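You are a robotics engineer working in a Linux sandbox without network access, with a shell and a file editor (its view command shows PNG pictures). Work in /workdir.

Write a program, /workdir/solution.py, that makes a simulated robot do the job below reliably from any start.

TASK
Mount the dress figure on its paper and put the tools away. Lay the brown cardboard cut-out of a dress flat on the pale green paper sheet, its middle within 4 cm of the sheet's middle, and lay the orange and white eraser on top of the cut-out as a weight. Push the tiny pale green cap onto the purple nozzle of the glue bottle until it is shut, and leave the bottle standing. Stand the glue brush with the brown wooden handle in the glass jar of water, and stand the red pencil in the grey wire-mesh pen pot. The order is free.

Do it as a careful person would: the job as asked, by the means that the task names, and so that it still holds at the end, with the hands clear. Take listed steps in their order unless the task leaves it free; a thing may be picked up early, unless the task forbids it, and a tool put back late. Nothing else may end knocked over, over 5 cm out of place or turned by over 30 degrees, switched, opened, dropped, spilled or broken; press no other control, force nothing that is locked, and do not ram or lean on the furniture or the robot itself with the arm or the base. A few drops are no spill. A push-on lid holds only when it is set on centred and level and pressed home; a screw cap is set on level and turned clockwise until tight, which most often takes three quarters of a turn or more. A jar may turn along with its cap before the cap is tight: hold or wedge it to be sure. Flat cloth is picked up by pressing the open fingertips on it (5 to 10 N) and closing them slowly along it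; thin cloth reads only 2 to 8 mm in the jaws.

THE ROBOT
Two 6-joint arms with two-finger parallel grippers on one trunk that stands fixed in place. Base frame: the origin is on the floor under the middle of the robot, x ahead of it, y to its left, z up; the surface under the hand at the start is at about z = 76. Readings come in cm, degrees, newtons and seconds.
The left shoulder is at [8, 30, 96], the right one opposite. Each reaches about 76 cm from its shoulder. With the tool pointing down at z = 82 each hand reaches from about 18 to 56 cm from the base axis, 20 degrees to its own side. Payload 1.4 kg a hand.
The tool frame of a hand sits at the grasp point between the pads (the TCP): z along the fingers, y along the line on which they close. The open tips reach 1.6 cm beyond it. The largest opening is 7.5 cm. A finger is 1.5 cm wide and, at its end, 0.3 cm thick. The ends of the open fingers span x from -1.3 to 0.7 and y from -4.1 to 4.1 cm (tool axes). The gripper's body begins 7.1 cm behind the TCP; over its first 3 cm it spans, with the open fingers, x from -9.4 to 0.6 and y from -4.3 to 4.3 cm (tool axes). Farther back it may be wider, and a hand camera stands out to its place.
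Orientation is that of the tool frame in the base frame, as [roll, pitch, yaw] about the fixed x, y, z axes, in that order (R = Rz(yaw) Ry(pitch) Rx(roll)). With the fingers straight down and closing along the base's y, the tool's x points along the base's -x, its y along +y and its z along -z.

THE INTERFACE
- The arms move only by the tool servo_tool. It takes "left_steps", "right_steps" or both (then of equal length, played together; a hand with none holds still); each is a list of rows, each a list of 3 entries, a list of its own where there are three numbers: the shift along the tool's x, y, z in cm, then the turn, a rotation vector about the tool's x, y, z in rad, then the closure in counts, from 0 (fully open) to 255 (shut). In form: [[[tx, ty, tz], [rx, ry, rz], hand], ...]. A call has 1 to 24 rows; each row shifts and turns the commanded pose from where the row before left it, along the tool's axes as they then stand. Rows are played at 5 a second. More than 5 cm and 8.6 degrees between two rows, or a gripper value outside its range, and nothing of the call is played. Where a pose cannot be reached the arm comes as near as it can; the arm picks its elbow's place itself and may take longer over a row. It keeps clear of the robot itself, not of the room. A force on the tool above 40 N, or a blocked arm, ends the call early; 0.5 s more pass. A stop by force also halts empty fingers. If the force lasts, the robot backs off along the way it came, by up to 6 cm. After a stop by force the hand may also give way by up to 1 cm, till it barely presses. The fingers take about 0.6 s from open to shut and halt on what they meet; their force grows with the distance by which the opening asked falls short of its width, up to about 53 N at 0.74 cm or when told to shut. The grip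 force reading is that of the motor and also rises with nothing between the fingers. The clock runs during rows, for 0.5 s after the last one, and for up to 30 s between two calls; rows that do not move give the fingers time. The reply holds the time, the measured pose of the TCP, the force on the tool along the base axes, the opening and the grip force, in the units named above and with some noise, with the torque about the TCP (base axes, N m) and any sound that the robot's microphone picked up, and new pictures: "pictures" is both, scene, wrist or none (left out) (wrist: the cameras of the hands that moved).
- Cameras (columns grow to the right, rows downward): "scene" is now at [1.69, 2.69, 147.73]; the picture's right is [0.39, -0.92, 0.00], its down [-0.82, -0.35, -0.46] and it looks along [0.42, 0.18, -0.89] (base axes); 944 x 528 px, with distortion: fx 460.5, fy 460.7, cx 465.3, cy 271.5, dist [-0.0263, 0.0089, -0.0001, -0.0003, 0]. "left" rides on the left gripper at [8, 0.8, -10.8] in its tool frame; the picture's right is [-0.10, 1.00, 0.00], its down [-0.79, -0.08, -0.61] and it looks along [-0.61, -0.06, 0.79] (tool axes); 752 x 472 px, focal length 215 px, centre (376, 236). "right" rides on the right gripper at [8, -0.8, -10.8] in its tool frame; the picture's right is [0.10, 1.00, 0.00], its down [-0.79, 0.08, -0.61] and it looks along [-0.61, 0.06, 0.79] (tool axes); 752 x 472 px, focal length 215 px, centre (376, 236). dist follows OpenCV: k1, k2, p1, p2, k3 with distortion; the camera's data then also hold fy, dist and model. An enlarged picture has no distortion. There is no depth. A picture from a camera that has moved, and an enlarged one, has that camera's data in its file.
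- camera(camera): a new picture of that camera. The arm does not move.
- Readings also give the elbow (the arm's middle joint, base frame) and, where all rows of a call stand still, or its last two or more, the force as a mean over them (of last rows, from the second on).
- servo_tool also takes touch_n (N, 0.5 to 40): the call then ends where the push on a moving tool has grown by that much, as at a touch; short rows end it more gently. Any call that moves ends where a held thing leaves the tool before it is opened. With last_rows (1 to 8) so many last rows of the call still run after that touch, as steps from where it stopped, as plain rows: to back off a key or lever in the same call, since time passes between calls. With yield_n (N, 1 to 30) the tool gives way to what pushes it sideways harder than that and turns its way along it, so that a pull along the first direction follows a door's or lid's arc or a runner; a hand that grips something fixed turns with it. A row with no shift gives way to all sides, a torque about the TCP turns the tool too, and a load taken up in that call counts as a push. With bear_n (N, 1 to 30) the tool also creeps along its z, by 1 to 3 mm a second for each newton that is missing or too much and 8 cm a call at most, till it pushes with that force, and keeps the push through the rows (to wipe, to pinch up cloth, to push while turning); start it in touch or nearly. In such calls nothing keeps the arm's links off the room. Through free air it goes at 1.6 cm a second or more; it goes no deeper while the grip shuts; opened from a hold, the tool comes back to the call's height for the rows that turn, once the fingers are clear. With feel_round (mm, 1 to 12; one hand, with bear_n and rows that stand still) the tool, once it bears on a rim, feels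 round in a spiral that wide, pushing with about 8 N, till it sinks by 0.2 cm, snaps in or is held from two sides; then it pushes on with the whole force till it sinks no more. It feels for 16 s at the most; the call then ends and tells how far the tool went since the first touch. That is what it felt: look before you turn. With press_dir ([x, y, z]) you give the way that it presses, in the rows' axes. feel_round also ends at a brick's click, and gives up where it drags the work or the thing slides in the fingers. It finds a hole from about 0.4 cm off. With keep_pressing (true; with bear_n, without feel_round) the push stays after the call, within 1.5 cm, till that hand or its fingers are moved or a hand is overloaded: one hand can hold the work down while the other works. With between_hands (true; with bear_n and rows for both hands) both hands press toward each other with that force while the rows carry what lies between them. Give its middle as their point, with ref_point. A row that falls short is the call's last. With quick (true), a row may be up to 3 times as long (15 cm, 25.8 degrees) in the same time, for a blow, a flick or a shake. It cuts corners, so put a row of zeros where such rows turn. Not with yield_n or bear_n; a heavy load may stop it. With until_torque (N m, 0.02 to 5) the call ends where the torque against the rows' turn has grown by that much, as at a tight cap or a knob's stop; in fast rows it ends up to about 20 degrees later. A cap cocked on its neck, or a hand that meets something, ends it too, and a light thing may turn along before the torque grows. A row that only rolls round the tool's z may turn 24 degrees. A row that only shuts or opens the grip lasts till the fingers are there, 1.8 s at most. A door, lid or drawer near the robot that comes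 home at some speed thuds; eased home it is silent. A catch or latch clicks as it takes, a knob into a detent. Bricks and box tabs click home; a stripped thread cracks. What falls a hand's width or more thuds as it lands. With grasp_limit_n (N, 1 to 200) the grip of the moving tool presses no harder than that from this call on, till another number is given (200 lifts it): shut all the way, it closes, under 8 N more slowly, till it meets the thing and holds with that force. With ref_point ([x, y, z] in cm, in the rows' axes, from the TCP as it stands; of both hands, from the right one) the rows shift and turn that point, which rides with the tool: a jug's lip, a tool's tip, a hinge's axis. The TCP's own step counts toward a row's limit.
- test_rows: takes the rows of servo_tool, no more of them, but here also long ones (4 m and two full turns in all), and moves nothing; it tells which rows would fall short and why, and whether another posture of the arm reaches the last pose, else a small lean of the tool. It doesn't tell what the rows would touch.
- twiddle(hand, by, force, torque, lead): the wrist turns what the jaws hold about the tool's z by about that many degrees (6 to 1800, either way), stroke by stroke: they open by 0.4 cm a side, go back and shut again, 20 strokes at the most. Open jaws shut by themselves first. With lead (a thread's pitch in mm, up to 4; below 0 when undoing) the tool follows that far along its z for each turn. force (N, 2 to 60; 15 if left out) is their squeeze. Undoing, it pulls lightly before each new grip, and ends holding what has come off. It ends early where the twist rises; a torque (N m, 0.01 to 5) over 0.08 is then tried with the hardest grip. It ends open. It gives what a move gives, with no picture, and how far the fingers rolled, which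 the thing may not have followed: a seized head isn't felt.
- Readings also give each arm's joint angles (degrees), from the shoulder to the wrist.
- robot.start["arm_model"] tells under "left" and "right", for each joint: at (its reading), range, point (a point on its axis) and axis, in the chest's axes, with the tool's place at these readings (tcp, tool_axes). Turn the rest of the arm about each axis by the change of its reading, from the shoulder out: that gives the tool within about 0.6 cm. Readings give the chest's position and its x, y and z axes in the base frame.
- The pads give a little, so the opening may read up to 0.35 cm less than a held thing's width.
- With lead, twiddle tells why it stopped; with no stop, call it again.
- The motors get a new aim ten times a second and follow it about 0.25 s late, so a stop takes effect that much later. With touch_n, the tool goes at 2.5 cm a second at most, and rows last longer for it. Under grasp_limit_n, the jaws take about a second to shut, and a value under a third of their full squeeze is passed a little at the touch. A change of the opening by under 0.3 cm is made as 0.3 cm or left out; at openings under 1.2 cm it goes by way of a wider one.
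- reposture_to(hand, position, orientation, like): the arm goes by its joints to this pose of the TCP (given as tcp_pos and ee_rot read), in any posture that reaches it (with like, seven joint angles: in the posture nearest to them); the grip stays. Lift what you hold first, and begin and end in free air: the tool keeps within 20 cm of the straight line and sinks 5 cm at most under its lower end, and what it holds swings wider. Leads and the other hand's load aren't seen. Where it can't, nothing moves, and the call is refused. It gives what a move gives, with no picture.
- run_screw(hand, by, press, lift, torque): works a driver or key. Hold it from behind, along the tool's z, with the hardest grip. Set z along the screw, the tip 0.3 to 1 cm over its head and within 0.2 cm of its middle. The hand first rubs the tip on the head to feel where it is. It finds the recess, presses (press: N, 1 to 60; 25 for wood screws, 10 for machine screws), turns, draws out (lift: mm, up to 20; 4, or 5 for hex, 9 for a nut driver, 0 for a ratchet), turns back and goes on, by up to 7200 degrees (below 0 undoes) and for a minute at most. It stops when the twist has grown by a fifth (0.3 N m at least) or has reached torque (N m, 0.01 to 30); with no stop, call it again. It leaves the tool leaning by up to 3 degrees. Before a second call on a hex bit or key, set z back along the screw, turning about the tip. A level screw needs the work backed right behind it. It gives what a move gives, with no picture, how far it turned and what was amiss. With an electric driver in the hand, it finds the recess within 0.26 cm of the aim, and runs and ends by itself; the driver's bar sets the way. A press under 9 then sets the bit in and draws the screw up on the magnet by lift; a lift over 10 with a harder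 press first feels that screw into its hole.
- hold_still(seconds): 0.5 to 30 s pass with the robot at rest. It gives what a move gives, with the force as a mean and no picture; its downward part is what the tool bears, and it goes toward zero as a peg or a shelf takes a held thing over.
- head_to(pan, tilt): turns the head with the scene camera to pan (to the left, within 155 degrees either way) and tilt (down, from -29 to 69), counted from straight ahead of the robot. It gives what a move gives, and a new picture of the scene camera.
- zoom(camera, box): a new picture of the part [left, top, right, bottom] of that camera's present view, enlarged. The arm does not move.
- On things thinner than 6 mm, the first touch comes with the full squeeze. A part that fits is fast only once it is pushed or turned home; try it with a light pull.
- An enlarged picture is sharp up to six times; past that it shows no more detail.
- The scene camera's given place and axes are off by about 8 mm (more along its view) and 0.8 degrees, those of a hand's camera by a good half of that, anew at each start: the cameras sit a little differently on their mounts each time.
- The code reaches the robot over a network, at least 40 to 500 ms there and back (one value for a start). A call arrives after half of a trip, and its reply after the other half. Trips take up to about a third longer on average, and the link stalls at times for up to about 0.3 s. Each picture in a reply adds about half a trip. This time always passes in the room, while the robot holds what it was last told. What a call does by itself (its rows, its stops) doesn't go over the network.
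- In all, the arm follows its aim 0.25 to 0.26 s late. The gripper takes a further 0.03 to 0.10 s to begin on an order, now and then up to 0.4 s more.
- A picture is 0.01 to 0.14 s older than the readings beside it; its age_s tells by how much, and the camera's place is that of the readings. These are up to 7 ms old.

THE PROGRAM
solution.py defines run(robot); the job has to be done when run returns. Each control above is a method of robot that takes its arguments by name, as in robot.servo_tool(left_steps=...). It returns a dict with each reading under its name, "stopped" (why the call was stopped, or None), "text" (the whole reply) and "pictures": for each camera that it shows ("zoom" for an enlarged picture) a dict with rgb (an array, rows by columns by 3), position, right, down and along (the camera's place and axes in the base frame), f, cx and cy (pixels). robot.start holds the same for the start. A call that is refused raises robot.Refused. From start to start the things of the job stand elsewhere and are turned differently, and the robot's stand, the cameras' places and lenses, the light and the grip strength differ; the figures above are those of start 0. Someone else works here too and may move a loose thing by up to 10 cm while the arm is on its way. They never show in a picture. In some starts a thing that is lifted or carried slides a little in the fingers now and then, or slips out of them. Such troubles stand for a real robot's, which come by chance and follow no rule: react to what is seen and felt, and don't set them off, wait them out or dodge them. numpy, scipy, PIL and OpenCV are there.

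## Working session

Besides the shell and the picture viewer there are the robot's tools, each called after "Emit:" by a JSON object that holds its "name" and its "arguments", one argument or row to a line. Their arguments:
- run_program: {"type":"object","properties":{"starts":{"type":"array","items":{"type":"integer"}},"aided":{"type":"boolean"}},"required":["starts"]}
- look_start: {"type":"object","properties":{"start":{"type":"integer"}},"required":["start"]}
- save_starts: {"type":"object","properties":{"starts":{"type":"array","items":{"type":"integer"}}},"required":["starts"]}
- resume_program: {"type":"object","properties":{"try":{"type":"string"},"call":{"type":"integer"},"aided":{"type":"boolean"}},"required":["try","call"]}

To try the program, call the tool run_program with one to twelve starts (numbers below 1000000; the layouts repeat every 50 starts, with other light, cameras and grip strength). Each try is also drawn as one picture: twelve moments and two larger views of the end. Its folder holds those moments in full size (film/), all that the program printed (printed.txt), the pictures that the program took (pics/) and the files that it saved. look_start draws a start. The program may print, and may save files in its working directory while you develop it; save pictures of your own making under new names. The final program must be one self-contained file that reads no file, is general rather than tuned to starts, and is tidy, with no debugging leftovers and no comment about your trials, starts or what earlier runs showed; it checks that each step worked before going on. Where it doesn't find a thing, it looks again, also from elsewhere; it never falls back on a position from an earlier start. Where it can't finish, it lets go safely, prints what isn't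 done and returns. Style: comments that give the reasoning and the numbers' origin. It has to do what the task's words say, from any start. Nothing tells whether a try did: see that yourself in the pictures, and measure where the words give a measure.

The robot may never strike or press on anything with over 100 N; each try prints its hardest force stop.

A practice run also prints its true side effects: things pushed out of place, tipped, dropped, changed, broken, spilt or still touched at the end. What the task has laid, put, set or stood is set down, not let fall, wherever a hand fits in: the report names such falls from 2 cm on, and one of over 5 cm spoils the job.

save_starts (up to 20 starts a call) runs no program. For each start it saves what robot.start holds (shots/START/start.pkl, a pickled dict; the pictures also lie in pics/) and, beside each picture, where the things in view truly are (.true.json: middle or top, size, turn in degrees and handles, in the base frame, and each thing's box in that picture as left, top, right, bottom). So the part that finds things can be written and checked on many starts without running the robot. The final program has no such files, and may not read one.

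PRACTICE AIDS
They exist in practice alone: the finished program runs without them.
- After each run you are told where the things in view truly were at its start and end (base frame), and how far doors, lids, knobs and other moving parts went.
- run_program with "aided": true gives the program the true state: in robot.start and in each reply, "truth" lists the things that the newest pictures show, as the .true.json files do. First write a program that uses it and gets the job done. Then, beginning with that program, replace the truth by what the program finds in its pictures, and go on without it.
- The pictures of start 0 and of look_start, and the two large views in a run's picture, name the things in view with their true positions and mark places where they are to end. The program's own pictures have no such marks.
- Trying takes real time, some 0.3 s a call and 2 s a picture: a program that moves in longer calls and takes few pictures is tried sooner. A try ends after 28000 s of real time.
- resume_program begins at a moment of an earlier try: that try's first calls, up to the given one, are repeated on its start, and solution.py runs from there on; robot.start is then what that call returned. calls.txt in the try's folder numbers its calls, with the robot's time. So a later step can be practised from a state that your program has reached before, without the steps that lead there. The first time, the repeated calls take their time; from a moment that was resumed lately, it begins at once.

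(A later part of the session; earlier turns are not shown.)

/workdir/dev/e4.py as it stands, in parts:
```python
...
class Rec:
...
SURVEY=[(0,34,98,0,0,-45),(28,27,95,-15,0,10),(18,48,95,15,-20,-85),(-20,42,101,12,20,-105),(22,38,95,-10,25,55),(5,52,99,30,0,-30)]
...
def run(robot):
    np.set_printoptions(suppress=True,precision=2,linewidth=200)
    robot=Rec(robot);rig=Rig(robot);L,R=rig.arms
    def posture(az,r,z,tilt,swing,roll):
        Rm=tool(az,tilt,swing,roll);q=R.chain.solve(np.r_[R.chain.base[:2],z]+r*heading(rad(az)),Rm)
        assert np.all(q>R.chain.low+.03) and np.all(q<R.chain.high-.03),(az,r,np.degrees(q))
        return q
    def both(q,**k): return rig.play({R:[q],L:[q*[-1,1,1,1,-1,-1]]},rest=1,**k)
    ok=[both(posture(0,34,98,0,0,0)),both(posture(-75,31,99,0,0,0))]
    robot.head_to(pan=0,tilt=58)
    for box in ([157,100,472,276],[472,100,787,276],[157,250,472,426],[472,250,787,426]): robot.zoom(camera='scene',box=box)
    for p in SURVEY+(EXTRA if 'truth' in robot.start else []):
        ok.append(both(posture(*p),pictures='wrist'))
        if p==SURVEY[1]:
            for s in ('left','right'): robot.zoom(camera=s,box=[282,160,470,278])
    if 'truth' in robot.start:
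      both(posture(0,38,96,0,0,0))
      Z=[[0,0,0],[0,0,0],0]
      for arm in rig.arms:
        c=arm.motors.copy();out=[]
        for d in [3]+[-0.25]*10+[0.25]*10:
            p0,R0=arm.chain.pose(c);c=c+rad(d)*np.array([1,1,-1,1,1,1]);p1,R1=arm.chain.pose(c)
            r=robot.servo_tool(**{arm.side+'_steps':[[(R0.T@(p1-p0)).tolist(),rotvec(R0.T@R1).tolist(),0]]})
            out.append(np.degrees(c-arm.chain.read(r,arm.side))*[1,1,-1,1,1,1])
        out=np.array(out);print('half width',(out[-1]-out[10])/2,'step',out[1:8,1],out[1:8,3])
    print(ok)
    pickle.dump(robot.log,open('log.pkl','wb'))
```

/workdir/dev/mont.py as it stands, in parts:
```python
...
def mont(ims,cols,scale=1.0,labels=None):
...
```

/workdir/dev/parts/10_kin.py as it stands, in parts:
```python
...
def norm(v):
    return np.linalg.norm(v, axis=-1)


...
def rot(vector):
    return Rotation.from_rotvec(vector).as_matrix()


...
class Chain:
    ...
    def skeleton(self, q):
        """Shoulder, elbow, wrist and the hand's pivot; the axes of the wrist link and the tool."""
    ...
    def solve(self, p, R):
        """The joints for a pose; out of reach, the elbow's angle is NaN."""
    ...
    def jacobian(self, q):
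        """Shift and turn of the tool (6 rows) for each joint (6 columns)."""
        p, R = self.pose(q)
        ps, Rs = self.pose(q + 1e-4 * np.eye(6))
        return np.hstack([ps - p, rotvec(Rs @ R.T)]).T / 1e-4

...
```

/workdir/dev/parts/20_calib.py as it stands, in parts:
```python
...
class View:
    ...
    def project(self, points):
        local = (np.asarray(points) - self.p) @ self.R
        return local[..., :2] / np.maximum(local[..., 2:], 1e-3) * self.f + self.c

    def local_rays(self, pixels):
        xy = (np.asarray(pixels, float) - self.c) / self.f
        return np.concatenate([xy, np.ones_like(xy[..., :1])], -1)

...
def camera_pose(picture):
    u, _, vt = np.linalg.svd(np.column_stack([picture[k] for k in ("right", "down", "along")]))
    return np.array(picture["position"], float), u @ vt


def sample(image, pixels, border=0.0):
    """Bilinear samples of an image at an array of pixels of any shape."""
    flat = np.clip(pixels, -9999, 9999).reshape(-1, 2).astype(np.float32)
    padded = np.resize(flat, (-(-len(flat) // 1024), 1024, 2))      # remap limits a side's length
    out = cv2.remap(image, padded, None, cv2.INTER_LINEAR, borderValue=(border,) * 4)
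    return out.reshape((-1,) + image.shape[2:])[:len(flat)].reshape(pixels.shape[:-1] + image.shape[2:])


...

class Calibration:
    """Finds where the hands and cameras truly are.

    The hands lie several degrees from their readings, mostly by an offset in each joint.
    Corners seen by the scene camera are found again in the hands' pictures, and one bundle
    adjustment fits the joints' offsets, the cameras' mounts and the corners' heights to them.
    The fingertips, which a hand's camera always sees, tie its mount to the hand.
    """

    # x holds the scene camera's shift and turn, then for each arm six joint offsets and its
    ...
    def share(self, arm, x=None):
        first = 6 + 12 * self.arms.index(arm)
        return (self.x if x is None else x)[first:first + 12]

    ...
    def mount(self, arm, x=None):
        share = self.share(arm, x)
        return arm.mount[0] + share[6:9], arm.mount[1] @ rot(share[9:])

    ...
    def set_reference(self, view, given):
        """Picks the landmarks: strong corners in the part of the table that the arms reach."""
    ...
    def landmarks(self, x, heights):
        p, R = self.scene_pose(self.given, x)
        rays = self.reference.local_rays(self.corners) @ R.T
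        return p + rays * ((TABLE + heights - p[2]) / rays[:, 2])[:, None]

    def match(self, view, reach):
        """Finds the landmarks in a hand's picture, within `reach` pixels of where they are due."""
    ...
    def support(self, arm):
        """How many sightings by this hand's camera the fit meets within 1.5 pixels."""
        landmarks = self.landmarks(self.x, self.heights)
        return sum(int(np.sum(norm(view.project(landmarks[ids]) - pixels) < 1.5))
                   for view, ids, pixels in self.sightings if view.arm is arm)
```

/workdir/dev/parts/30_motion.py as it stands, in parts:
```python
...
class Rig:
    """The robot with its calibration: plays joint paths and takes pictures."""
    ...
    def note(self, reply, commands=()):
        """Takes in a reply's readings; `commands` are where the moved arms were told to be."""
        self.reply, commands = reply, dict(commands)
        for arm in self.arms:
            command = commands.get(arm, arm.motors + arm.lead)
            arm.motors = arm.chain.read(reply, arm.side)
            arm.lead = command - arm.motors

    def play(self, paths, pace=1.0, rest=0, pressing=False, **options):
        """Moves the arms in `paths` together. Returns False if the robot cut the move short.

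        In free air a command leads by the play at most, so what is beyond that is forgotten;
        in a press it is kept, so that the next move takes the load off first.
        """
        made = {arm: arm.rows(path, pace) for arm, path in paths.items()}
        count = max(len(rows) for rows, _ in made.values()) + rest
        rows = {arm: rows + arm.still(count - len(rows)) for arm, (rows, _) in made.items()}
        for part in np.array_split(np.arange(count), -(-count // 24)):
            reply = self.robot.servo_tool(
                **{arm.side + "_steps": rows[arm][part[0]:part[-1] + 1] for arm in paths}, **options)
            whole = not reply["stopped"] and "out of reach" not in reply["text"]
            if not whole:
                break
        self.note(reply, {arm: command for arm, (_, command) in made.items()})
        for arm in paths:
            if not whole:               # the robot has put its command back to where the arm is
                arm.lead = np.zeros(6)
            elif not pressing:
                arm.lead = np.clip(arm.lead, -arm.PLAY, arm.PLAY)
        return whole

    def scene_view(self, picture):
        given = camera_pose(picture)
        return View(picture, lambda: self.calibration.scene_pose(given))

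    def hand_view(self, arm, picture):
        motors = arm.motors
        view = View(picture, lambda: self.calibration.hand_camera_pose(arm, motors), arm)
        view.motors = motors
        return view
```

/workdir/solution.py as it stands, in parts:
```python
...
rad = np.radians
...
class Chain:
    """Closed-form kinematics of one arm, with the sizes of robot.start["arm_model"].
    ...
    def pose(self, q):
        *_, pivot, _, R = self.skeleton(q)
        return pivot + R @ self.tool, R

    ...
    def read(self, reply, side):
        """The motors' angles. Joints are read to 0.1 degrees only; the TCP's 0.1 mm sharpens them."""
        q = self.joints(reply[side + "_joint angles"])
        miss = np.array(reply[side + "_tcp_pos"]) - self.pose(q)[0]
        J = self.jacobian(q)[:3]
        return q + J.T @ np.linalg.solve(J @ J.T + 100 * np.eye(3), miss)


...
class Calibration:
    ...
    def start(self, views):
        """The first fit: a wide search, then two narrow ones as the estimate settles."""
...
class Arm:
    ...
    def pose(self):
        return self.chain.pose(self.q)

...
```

```bash
cd /workdir; python3 - <<'E'
s=open('dev/e4.py').read()
a=s.index('SURVEY=');b=s.index('def run')
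s=s[:a]+"""SURVEY=[[35,10,100,60,40,30],[35,0,115,60,20,-85],[-5,50,30,80,5,-70],[5,30,85,20,-35,-35],[-15,15,110,80,-35,50]]
EXTRA=[[-20,35,75,70,-65,90],[-20,35,75,70,-65,20],[0,55,25,85,0,0],[20,40,70,70,65,-90],[20,40,70,70,65,-20],[10,55,40,84,40,-60],[10,10,112,10,0,-100]]
PARK=[-75,18,81,81,0,0]
"""+s[b:]
a=s.index("    def posture");b=s.index("    def both")
s=s[:a]+s[b:]
a=s.index("    ok=[both");b=s.index("      Z=[[0")
s=s[:a]+"""    ok=[]
    for p in SURVEY+(EXTRA if 'truth' in robot.start else []):
        ok.append(both(rad(p),pictures='wrist'))
        if p==SURVEY[0]:
            for s in ('left','right'): robot.zoom(camera=s,box=[282,160,470,278])
    ok.append(both(rad(PARK)))
    robot.head_to(pan=0,tilt=58)
    for box in ([157,100,472,276],[472,100,787,276],[157,250,472,426],[472,250,787,426]): robot.zoom(camera='scene',box=box)
    if 'truth' in robot.start:
      both(rad([0,32,72,76,0,0]))
"""+s[b:]
open('dev/e4.py','w').write(s)
E
cat dev/parts/[123]0_*.py dev/e4.py > solution.py; cat > /tmp/t.py <<'E'
exec(open('/workdir/solution.py').read())
st=pickle.load(open('/workdir/shots/0/start.pkl','rb'));c=Chain(st,'right')
for seq in ([[0,26.7,93,60,0,0]]+SURVEY+[PARK],SURVEY[-1:]+EXTRA+[PARK]):
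  for a,b in zip(seq,seq[1:]):
    p,R=c.pose(rad(np.linspace(a,b,20)));pts=np.einsum('nij,kj->nki',R,np.array([[0,0,1.6],[0,4,1.6],[0,-4,1.6],[-9.7,6,-5],[-9.7,-6,-5],[10,0,-11]]))+p[:,None]
    print(b,pts[...,2].min().round(),pts[...,1].max().round(),pts[...,0].min().round(),p[-1].round(),(R[-1]@[-.6,0,.8]).round(1),R[-1][:,2].round(1))
E
python3 /tmp/t.py
```

```text
[35, 10, 100, 60, 40, 30] 87.0 -10.0 23.0 [ 37. -19.  97.] [ 0.9 -0.3 -0.3] [ 0.5 -0.5 -0.8]
[35, 0, 115, 60, 20, -85] 94.0 -9.0 22.0 [ 35. -22.  96.] [-0.1  0.3 -0.9] [ 0.3 -0.2 -0.9]
[-5, 50, 30, 80, 5, -70] 94.0 -10.0 24.0 [ 57. -40. 100.] [ 0.5  0.4 -0.7] [ 0.3 -0.1 -0.9]
[5, 30, 85, 20, -35, -35] 94.0 -13.0 49.0 [ 58. -18.  96.] [0.6 0.8 0. ] [ 0.5  0.6 -0.6]
[-15, 15, 110, 80, -35, 50] 89.0 -13.0 26.0 [ 30. -24.  96.] [-0.   0.1 -1. ] [-0.2  0.6 -0.7]
[-75, 18, 81, 81, 0, 0] 93.0 -22.0 10.0 [ 14. -60.  99.] [ 0.2 -0.6 -0.8] [ 0. -0. -1.]
[-20, 35, 75, 70, -65, 90] 93.0 -22.0 26.0 [ 51. -29. 104.] [ 0.2  0.4 -0.9] [ 0.3  0.9 -0.4]
[-20, 35, 75, 70, -65, 20] 95.0 -26.0 35.0 [ 47. -28. 102.] [ 0.7  0.4 -0.5] [ 0.3  0.9 -0.4]
[0, 55, 25, 85, 0, 0] 93.0 -24.0 35.0 [ 55. -30.  97.] [ 0.8  0.  -0.6] [ 0.3  0.  -1. ]
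[20, 40, 70, 70, 65, -90] 94.0 -21.0 42.0 [ 53. -31. 103.] [ 0.2 -0.4 -0.9] [ 0.3 -0.9 -0.4]
[20, 40, 70, 70, 65, -20] 94.0 -21.0 37.0 [ 49. -31. 100.] [ 0.7 -0.4 -0.5] [ 0.3 -0.9 -0.4]
[10, 55, 40, 84, 40, -60] 94.0 -21.0 37.0 [ 54. -35.  97.] [ 0.3 -0.1 -0.9] [ 0.1 -0.6 -0.8]
[10, 10, 112, 10, 0, -100] 93.0 -16.0 45.0 [ 55. -26.  99.] [ 0.4  0.7 -0.6] [ 0.7  0.1 -0.7]
[-75, 18, 81, 81, 0, 0] 93.0 -16.0 10.0 [ 14. -60.  99.] [ 0.2 -0.6 -0.8] [ 0. -0. -1.]
```

```bash
cd /workdir; python3 - <<'E'
s=open('dev/e4.py').read()
a=s.index('SURVEY=');b=s.index('EXTRA=')
s=s[:a]+"SURVEY=[[35,10,100,60,40,30],[-15,15,110,80,-35,50],[35,0,115,60,20,-85],[5,30,85,20,-35,-35],[-5,50,30,80,5,-70]]\n"+s[b:]
s=s.replace("    ok=[]\n","    ok=[both(rad([0,24,78,76,0,0]))]\n")
open('dev/e4.py','w').write(s)
E
cat dev/parts/[123]0_*.py dev/e4.py > solution.py; sed -i 's/\[\[0,26.7,93,60,0,0\]\]/[[0,24,78,76,0,0]]/' /tmp/t.py; python3 /tmp/t.py | cut -c1-50 | head -7
```

```text
[35, 10, 100, 60, 40, 30] 94.0 -10.0 23.0 [ 37. -1
[-15, 15, 110, 80, -35, 50] 90.0 -10.0 23.0 [ 30. 
[35, 0, 115, 60, 20, -85] 90.0 -10.0 19.0 [ 35. -2
[5, 30, 85, 20, -35, -35] 91.0 -8.0 24.0 [ 58. -18
[-5, 50, 30, 80, 5, -70] 94.0 -13.0 49.0 [ 57. -40
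[-75, 18, 81, 81, 0, 0] 98.0 -28.0 10.0 [ 14. -60.
[-20, 35, 75, 70, -65, 90] 94.0 -26.0 39.0 [ 51. -
```

```bash
cd /workdir; sed -i 's/^SURVEY=.*/SURVEY=[[35,5,100,62,40,30],[-15,8,108,80,-35,50],[32,-5,112,64,20,-85],[5,25,85,25,-30,-40],[-5,50,30,80,5,-70]]/' dev/e4.py; cat dev/parts/[123]0_*.py dev/e4.py > solution.py; python3 /tmp/t.py | cut -c1-60 | head -6
```

```text
[35, 5, 100, 62, 40, 30] 95.0 -11.0 22.0 [ 36. -20. 100.] [ 
[-15, 8, 108, 80, -35, 50] 93.0 -11.0 22.0 [ 31. -24.  99.] 
[32, -5, 112, 64, 20, -85] 93.0 -11.0 19.0 [ 35. -24. 100.] 
[5, 25, 85, 25, -30, -40] 94.0 -10.0 24.0 [ 58. -20.  98.] [
[-5, 50, 30, 80, 5, -70] 96.0 -13.0 49.0 [ 57. -40. 100.] [ 
[-75, 18, 81, 81, 0, 0] 98.0 -28.0 10.0 [ 14. -60.  99.] [ 0
```

Emit:
{"name": "run_program", "arguments": {
  "starts": [2,27],
  "aided": true
}}

```text
start 2: the program ran to its end; ended at 108 s after 67 calls; force stops 0; side effects: none; picture: runs/008_start2/film.png
truly, at the start (base frame, cm): cardboard dress cut-out middle [40.2, -10.6, 76.2], turned -4.0 degrees; green paper sheet middle [24.0, -7.0, 76.2], its own corners [[13.1, 7.6, 76.1], [13.9, -22.0, 77.0], [34.9, -21.3, 77.4], [34.1, 8.1, 76.1]], 100% lying open; eraser middle [55.2, -9.2, 76.6], turned -154.0 degrees; glue bottle middle [34.3, 11.5, 82.4], turned 172.0 degrees; glue brush middle [43.3, 35.3, 76.6], turned -57.0 degrees; brush water jar middle [55.0, 2.0, 80.4], turned -17.0 degrees; pencil middle [41.0, 20.0, 76.4], turned 30.0 degrees; pen pot middle [60.5, 14.3, 80.9], turned -143.0 degrees; masking tape roll middle [55.0, 40.0, 76.9], turned -90.0 degrees; glue bottle cap middle [28.0, 15.0, 77.1], turned -90.0 degrees; rolled paper rose middle [47.0, -48.5, 76.6], turned -90.0 degrees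; rolled paper rose middle [53.5, -47.5, 76.6], turned -90.0 degrees; rolled paper rose middle [51.5, -52.5, 76.6], turned -90.0 degrees; photo frame middle [67.6, 31.6, 76.5], turned -90.0 degrees; wooden star middle [59.6, -52.6, 76.2], turned -50.0 degrees; ruler middle [71.5, -30.0, 76.1], turned -91.0 degrees
truly, at the end (base frame, cm): cardboard dress cut-out middle [40.2, -10.6, 76.2], turned -4.0 degrees; green paper sheet middle [24.0, -7.0, 76.2], its own corners [[13.1, 7.6, 76.1], [13.9, -22.0, 77.0], [34.9, -21.3, 77.4], [34.1, 8.1, 76.1]], 100% lying open; eraser middle [55.2, -9.2, 76.6], turned -154.0 degrees; glue bottle middle [34.3, 11.5, 82.4], turned 172.0 degrees; glue brush middle [43.3, 35.3, 76.6], turned -57.0 degrees; brush water jar middle [55.0, 2.0, 80.4], turned -17.0 degrees; pencil middle [41.0, 20.0, 76.4], turned 30.0 degrees; pen pot middle [60.5, 14.3, 80.9], turned -143.0 degrees; masking tape roll middle [55.0, 40.0, 76.9], turned -90.0 degrees; rolled paper rose middle [47.0, -48.5, 76.6], turned -90.0 degrees; rolled paper rose middle [53.5, -47.5, 76.6], turned -90.0 degrees; glue bottle cap middle [28.0, 15.0, 77.1], turned -90.0 degrees; photo frame middle [67.6, 31.6, 76.5], turned -90.0 degrees; rolled paper rose middle [51.5, -52.5, 76.6], turned -90.0 degrees; ruler middle [71.5, -30.0, 76.1], turned -91.0 degrees; wooden star middle [59.6, -52.6, 76.2], turned -50.0 degrees
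truly, parts that move: glue gun switch slides from 0 (shut) to 7 (open) mm: 0 at the start, 0 to 0 on the way, 0 at the end; glue gun stand turns from 0 (shut) to 95 (open) degrees: 0.2 at the start, 0.2 to 0.2 on the way, 0.2 at the end; glue gun trigger slides from 0 (shut) to 11 (open) mm: -0 at the start, -0 to -0 on the way, -0 at the end; glue stick in the gun slides from 0 (shut) to 52 (open) mm: 0 at the start, 0 to 0 on the way, 0 at the end
half width [0.2  0.97 0.65 0.49 0.4  0.4 ] step [-0.34 -0.56 -0.84 -1.08 -1.28 -1.14 -1.19] [-0.28  0.12 -0.18 -0.1  -0.27 -0.01  0.16]
half width [0.33 0.69 0.33 0.13 0.46 0.3 ] step [-0.24 -0.47 -0.7  -0.87 -1.15 -0.97 -1.26] [-0.18 -0.42 -0.07  0.17 -0.19  0.28 -0.06]
[True, True, True, True, True, True, True, True, True, True, True, True, True, True]

start 27: the program ran to its end; ended at 99 s after 67 calls; force stops 0; side effects: none; picture: runs/008_start27/film.png
truly, at the start (base frame, cm): cardboard dress cut-out middle [30.3, -36.3, 76.2], turned 142.0 degrees; green paper sheet middle [15.6, -25.4, 76.2], its own corners [[18.2, -7.5, 76.1], [-2.2, -28.9, 77.0], [13.1, -43.3, 77.4], [33.4, -21.9, 76.1]], 100% lying open; eraser middle [37.0, -49.0, 76.6], turned -32.0 degrees; glue bottle middle [30.9, -7.3, 82.4], turned 80.0 degrees; glue brush middle [45.4, 6.5, 76.6], turned -63.0 degrees; brush water jar middle [46.5, -38.7, 80.4], turned -38.0 degrees; pencil middle [53.1, -14.5, 76.4], turned -27.0 degrees; pen pot middle [46.1, -22.9, 80.9], turned -128.0 degrees; glue bottle cap middle [33.9, -12.7, 77.1], turned -135.0 degrees; cardboard base middle [67.0, 24.7, 76.5], turned -45.0 degrees; photo frame middle [73.6, -29.0, 76.5], turned -135.0 degrees; masking tape roll middle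 [70.7, -14.1, 76.9], turned -135.0 degrees
truly, at the end (base frame, cm): cardboard dress cut-out middle [30.3, -36.3, 76.2], turned 142.0 degrees; green paper sheet middle [15.6, -25.4, 76.2], its own corners [[18.2, -7.5, 76.1], [-2.2, -28.9, 77.0], [13.1, -43.3, 77.4], [33.4, -21.9, 76.1]], 100% lying open; eraser middle [37.0, -49.0, 76.6], turned -32.0 degrees; glue bottle middle [30.9, -7.3, 82.4], turned 80.0 degrees; glue brush middle [45.4, 6.5, 76.6], turned -63.0 degrees; brush water jar middle [46.5, -38.7, 80.4], turned -38.0 degrees; pencil middle [53.1, -14.5, 76.4], turned -27.0 degrees; pen pot middle [46.1, -22.9, 80.9], turned -128.0 degrees; glue bottle cap middle [33.9, -12.7, 77.1], turned -135.0 degrees; cardboard base middle [67.0, 24.7, 76.5], turned -45.0 degrees; photo frame middle [73.6, -29.0, 76.5], turned -135.0 degrees; masking tape roll middle [70.7, -14.1, 76.9], turned -135.0 degrees
truly, parts that move: printer print key slides from 0 (shut) to 2 (open) mm: -0 at the start, -0 to -0 on the way, -0 at the end; printer power key slides from 0 (shut) to 2 (open) mm: -0 at the start, -0 to -0 on the way, -0 at the end; printer lid turns from 0 (shut) to 105 (open) degrees: -0 at the start, -0 to -0 on the way, -0 at the end; glue gun stand turns from 0 (shut) to 95 (open) degrees: 0.2 at the start, 0.2 to 0.2 on the way, 0.2 at the end; glue gun trigger slides from 0 (shut) to 11 (open) mm: -0 at the start, -0 to -0 on the way, -0 at the end; glue stick in the gun slides from 0 (shut) to 52 (open) mm: 0 at the start, 0 to 0 on the way, 0 at the end; glue gun switch slides from 0 (shut) to 7 (open) mm: 0 at the start, 0 to 0 on the way, 0 at the end
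half width [0.31 0.82 0.59 0.24 0.45 0.2 ] step [-0.03 -0.37 -0.55 -0.8  -1.05 -1.26 -1.49] [ 0.18 -0.17 -0.29 -0.52 -0.3  -0.41 -0.48]
half width [0.28 0.62 0.19 0.09 0.31 0.25] step [-0.39 -0.59 -0.8  -1.05 -1.29 -1.17 -1.43] [-0.09 -0.    0.06 -0.01 -0.25  0.05 -0.21]
[True, True, True, True, True, True, True, True, True, True, True, True, True, True]
```

```bash
cd /workdir; sed -i 's/PLAY = rad(.*/PLAY = rad([0.25, 0.65, 0.4, 0.2, 0.3, 0.25])/' dev/parts/30_motion.py; cat > dev/replay.py <<'E'
import glob,pickle,json,time,sys
for f in sorted(glob.glob('/workdir/dev/parts/*.py')): exec(compile(open(f).read(),f,'exec'))
np.set_printoptions(suppress=True,precision=2,linewidth=200)
class Fake:
    def __init__(s,start): s.start=start
def load(run):
    log=pickle.load(open(f'/workdir/runs/{run}/log.pkl','rb'))
    rig=Rig(Fake(log[0][2]));hand=[];zooms=[];tiles=[];scene=None
    for n,k,r in log[1:]:
        if 'left_tcp_pos' in r: rig.note(r)
        P=r.get('pictures',{})
        for a in rig.arms:
            if a.side in P: hand.append(rig.hand_view(a,P[a.side]))
            if n=='zoom' and k['camera']==a.side: zooms.append(rig.hand_view(a,P['zoom']))
        if 'scene' in P: scene=rig.scene_view(P['scene']);given=camera_pose(P['scene'])
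        if n=='zoom' and k['camera']=='scene': tiles.append(rig.scene_view(P['zoom']))
    rig.calibration.set_reference(scene,given)
    return rig,scene,hand,zooms,tiles
E
cat > /tmp/t.py <<'E'
exec(open('/workdir/dev/replay.py').read())
sys.path.insert(0,'/workdir/dev');from mont import mont
ims=[]
for run in ('008_start2','008_start27'):
    rig,scene,hand,zooms,tiles=load(run);c=rig.calibration
    t=time.time();c.start(hand[:10]);print(run,len(c.corners),time.time()-t,[c.support(a) for a in rig.arms])
    print(' scene',c.x[:3],np.degrees(c.x[3:6]),'h',np.percentile(c.heights[np.abs(c.heights-.15)>.01],[10,25,50,75,90]))
    for a in rig.arms: s=c.share(a);print(' ',np.degrees(s[:6]),s[6:9],np.degrees(s[9:]))
    lm=c.landmarks(c.x,c.heights)
    for v in sorted(hand,key=lambda v:v.arm.side):
        ids,px=c.match(v,12);p0,R0=v.p.copy(),v.R.copy();e0=norm(v.project(lm[ids])-px)
        piv=v.arm.chain.skeleton(v.motors)[3]
        def res(x):
            v.R=rot(x)@R0;v.p=piv+rot(x)@(p0-piv);return (v.project(lm[ids])-px).ravel()
        if len(ids)<5: continue
        o=least_squares(res,np.zeros(3),loss='cauchy');e=norm(res(o.x).reshape(-1,2))
        J=v.arm.chain.jacobian(v.motors)[3:,3:]
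        print('  ',v.arm.side[0],np.degrees(v.motors).round(),len(ids),round(np.median(e0),1),round(np.median(e),1),np.degrees(np.linalg.solve(J,o.x)).round(1))
    for z in zooms:
        im=z.rgb[...,::-1].copy();sh,ax=c.mount(z.arm)
        for P in [[0.65,y,1.6] for y in (-4.05,-3.75,3.75,4.05)]:
            l=(P-sh)@ax;cv2.circle(im,tuple((l[:2]/l[2]*z.f+z.c).astype(int)),3,(0,0,255),-1)
        ims.append(im[80:400])
cv2.imwrite('/tmp/m.png',mont(ims,2,1))
E
python3 /tmp/t.py
```

```text
008_start2 300 4.470764875411987 [166, 167]
 scene [ 0.65  0.02 -0.27] [-0.61 -1.05  0.1 ] h [0.06 0.1  0.13 0.2  0.24]
  [ 0.57 -0.97  1.09 -0.31  0.21 -0.92] [-0.57 -0.24 -0.13] [0.24 0.   0.04]
  [-0.47 -1.12  0.74 -0.33 -0.22 -0.58] [-0.25  0.71 -0.83] [-0.07  0.3   0.03]
   l [-35.   5. 100.  62. -40. -30.] 90 1.2 1.2 [0. 0. 0.]
   l [ 15.   8. 108.  80.  34. -50.] 73 1.2 1.1 [-0.2 -0.1  0.1]
   l [-11.   1. 110.  71.   5.  23.] 22 4.0 2.7 [ 0.1 -0.3 -0.1]
   l [-32.  -5. 112.  64. -19.  84.] 76 1.9 1.9 [ 0.  0. -0.]
   l [-5. 25. 84. 26. 30. 41.] 49 1.7 1.4 [ 0.2 -0.1 -0.3]
   l [ 5. 51. 28. 81. -4. 69.] 48 2.8 2.8 [-0.   0.1 -0. ]
   l [ 13.  43.  54.  75.  33. -17.] 51 3.8 3.6 [ 0.6 -0.2  0.2]
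   l [ 20.  36.  74.  71.  64. -89.] 94 2.4 0.9 [0.9 0.  0.7]
   l [ 20.  35.  76.  70.  65. -21.] 57 1.6 1.2 [ 0.4 -0.1  0.6]
   l [ 0. 54. 27. 84.  0.  0.] 49 2.9 3.2 [-0.  -0.2  0.1]
   l [-20.  40.  70.  70. -65.  90.] 68 3.7 1.9 [-1.2  0.   0.7]
   l [-20.  40.  70.  70. -65.  21.] 35 2.2 1.1 [-0.7  0.1  0.4]
   l [-10.  55.  39.  84. -41.  59.] 31 3.7 1.7 [-0.6  0.2  0.3]
   l [-10.  10. 112.  10.   1. 100.] 37 3.0 2.8 [-0.1  0.1  0.4]
   r [ 35.   5. 100.  63.  40.  31.] 77 1.4 1.4 [ 0.   0.1 -0.1]
   r [-15.   8. 108.  80. -35.  50.] 76 2.0 1.3 [-0.2  0.  -0.3]
   r [ 10.   1. 110.  71.  -6. -21.] 47 1.8 1.5 [-0.   0.   0.2]
   r [ 32.  -5. 112.  64.  19. -84.] 78 1.1 1.0 [-0.   0.  -0.1]
   r [  5.  25.  85.  26. -30. -41.] 54 2.3 1.7 [ 0.2 -0.2 -0.1]
   r [ -5.  51.  29.  81.   4. -70.] 44 4.5 2.1 [-0.5 -0.7 -0. ]
   r [-13.  43.  53.  75. -33.  17.] 42 2.9 2.7 [ 0.5 -0.  -0. ]
   r [-20.  36.  75.  71. -64.  89.] 109 3.9 1.3 [ 1.  -0.2 -0.7]
   r [-20.  35.  76.  69. -65.  21.] 65 1.8 1.2 [ 0.3 -0.1 -0.1]
   r [-0. 54. 26. 85. -1. -0.] 42 4.4 3.3 [-0.1  0.1  0.4]
   r [ 20.  41.  70.  69.  65. -90.] 43 2.7 2.4 [ 0.5 -0.4  0.8]
   r [ 20.  40.  70.  70.  65. -20.] 30 3.4 1.9 [-0.9 -0.1 -0.4]
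   r [ 10.  54.  41.  83.  41. -60.] 36 5.7 4.6 [-0.7 -0.6 -0.5]
   r [  10.   11.  111.   11.    0. -100.] 28 3.3 1.2 [ 0.1 -0.5  0.1]
008_start27 300 4.408706188201904 [117, 141]
 scene [ 0.23 -0.99 -2.11] [-0.01  0.09  0.72] h [0.08 0.1  0.16 0.2  0.25]
  [ 0.03 -2.23  2.16 -1.92  0.03 -0.69] [ 0.27 -0.21 -0.43] [-0.59 -0.39 -0.26]
  [-0.8  -1.09  1.24  0.56 -0.89  0.96] [ 1.01 -0.05 -0.98] [0.08 0.1  0.09]
   l [-35.   5. 100.  62. -40. -30.] 45 3.4 2.0 [ 0.3 -0.2 -0.2]
   l [ 15.   8. 108.  80.  35. -50.] 66 3.9 3.1 [-0.5 -0.2  0.2]
   l [-10.   1. 110.  72.   6.  21.] 19 2.4 1.9 [-0.1 -0.2 -0.2]
   l [-32.  -5. 112.  64. -20.  85.] 73 1.0 0.9 [-0.  0.  0.]
   l [-5. 25. 85. 25. 29. 40.] 79 1.2 1.2 [0.  0.1 0. ]
   l [ 5. 51. 29. 80. -4. 70.] 46 3.0 1.8 [ 0.3 -0.3  0.2]
   l [ 13.  43.  54.  74.  33. -17.] 38 4.8 2.0 [ 0.3 -0.7  0. ]
   l [ 20.  35.  75.  69.  64. -90.] 114 2.6 0.9 [ 0.9 -0.   0.9]
   l [ 20.  35.  75.  70.  65. -20.] 41 1.8 1.3 [-0.3 -0.2 -0.1]
   l [ 0. 56. 22. 87.  1. -0.] 26 5.8 3.1 [-0.5 -0.4 -0.4]
   l [-20.  41.  70.  70. -65.  90.] 30 9.1 4.6 [ 3.3  0.7 -3.7]
   l [-20.  40.  70.  70. -65.  20.] 8 5.5 4.0 [ 0.8 -0.9 -2.3]
   l [-10.  54.  40.  84. -41.  60.] 8 6.3 4.3 [ 0.5 -0.1  0.8]
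   l [-10.  11. 112.  10.  -0. 100.] 27 1.6 0.8 [-0.3  0.1  0.5]
   r [35.  5. 99. 62. 40. 30.] 72 1.1 1.1 [ 0.   0.  -0.1]
   r [-15.   8. 108.  80. -35.  50.] 61 1.7 1.5 [-0.   0.1 -0.2]
   r [ 10.   1. 111.  71.  -6. -21.] 43 1.8 1.2 [-0.2  0.1  0.4]
   r [ 32.  -5. 112.  64.  20. -84.] 73 1.4 1.4 [ 0.  -0.1  0.1]
   r [  5.  25.  85.  25. -30. -40.] 52 2.8 2.1 [ 0.4 -0.2  0.5]
   r [ -5.  51.  28.  81.   5. -70.] 38 4.8 3.5 [-0.3 -0.3 -0.3]
   r [-13.  44.  53.  76. -33.  17.] 59 2.9 3.0 [ 0.1  0.3 -0.1]
   r [-20.  36.  74.  71. -64.  90.] 68 3.6 2.4 [ 0.7  0.1 -0.3]
   r [-20.  35.  75.  70. -65.  20.] 54 2.1 1.9 [ 0.2  0.1 -0. ]
   r [-0. 55. 24. 86. -1.  0.] 49 4.6 5.3 [0.5 0.3 0.3]
   r [ 20.  40.  71.  70.  65. -90.] 59 2.6 1.6 [-0.3 -0.4 -0.3]
   r [ 20.  40.  70.  70.  65. -20.] 49 3.3 1.6 [-0.8 -0.3 -0.9]
   r [ 10.  54.  40.  84.  40. -60.] 49 4.6 2.7 [-0.9 -0.4 -0.7]
   r [  10.   11.  112.   10.   -0. -100.] 43 3.1 1.7 [ 0.2 -0.2 -0.5]
```

View /tmp/m.png

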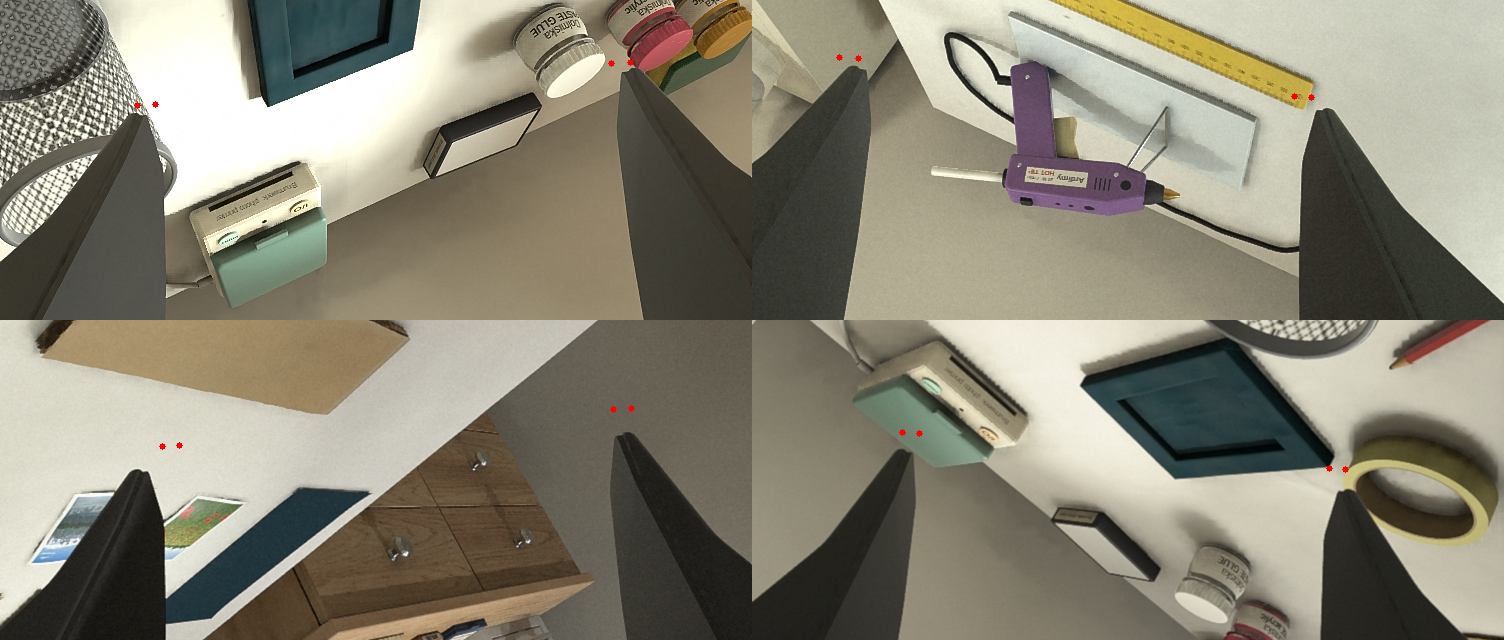

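```bash
cd /workdir; python3 - <<'E'
s=open('dev/parts/20_calib.py').read()
s=s.replace('''class Calibration:
''','''def fingertip(view, due):
    """The pixel of a fingertip due near `due`: the top of the dark wedge that rises from below."""
    offsets = np.stack(np.meshgrid(np.arange(-16, 16, 0.25), np.arange(-14, 24, 0.25)), -1)
    level = sample(view.rgb.mean(-1, dtype=np.float32), due + offsets)
    dark, light = np.percentile(level[-20:], 15), np.median(level[:30])
    labels, _ = ndimage.label(level < (dark + light) / 2)
    rows, columns = np.nonzero(labels == np.bincount(labels[-1], minlength=2)[1:].argmax() + 1)
    if light < 2 * dark or len(rows) == 0 or rows.min() == 0:
        return None
    top = rows < rows.min() + 6
    return due + offsets[rows.min(), 0] + [0.25 * columns[top].mean(), 0]


class Calibration:
''')
open('dev/parts/20_calib.py','w').write(s)
E
cat > /tmp/t.py <<'E'
exec(open('/workdir/dev/replay.py').read())
out={0:[],1:[]}
for s in range(50):
    st=pickle.load(open(f'/workdir/shots/{s}/start.pkl','rb'));rig=Rig(Fake(st))
    for k,a in enumerate(rig.arms):
        v=rig.hand_view(a,st['pictures'][a.side]);p,R=a.pose
        t=[fingertip(v,v.project(p+R@[0.6,y,1.6])) for y in (-3.85,3.85)]
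        if t[0] is not None and t[1] is not None:
            r=v.local_rays(t)@v.R.T@R;e=R.T@(v.p-p);P=e+r*((1.6-e[2])/r[:,2])[:,None]
            out[k].append(np.r_[P[:,0].mean(),P[:,1].mean(),(P[1,1]-P[0,1])/2,P[1,0]-P[0,0]])
for k in out: o=np.array(out[k]);print(len(o),np.median(o,0),o.mean(0),o.std(0))
E
python3 /tmp/t.py
```

```text
38 [ 0.48 -0.13  3.95  0.  ] [ 0.53 -0.08  3.94 -0.01] [0.32 0.33 0.2  0.09]
43 [ 0.66 -0.02  3.92  0.  ] [ 0.62 -0.08  3.91  0.03] [0.37 0.33 0.21 0.29]
```

```bash
cd /workdir; python3 - <<'E'
s=open('dev/parts/30_motion.py').read()
s=s.replace("""        for part in np.array_split(np.arange(count), -(-count // 24)):
            reply = self.robot.servo_tool(
                **{arm.side + "_steps": rows[arm][part[0]:part[-1] + 1] for arm in paths}, **options)
""","""        for part in np.array_split(np.arange(count), -(-count // 24)):
            reply = self.robot.servo_tool(
                **{arm.side + "_steps": rows[arm][part[0]:part[-1] + 1] for arm in paths}, **options,
                **({"pictures": pictures} if pictures and part[-1] == count - 1 else {}))
""").replace("pressing=False, **options","pressing=False, pictures=None, **options")
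open('dev/parts/30_motion.py','w').write(s)
s=open('dev/e4.py').read()
s=s.replace("""        if p==SURVEY[0]:
            for s in ('left','right'): robot.zoom(camera=s,box=[282,160,470,278])
""","")
open('dev/e4.py','w').write(s)
E
cat dev/parts/[123]0_*.py dev/e4.py > solution.py
```

```text
(no output)
```

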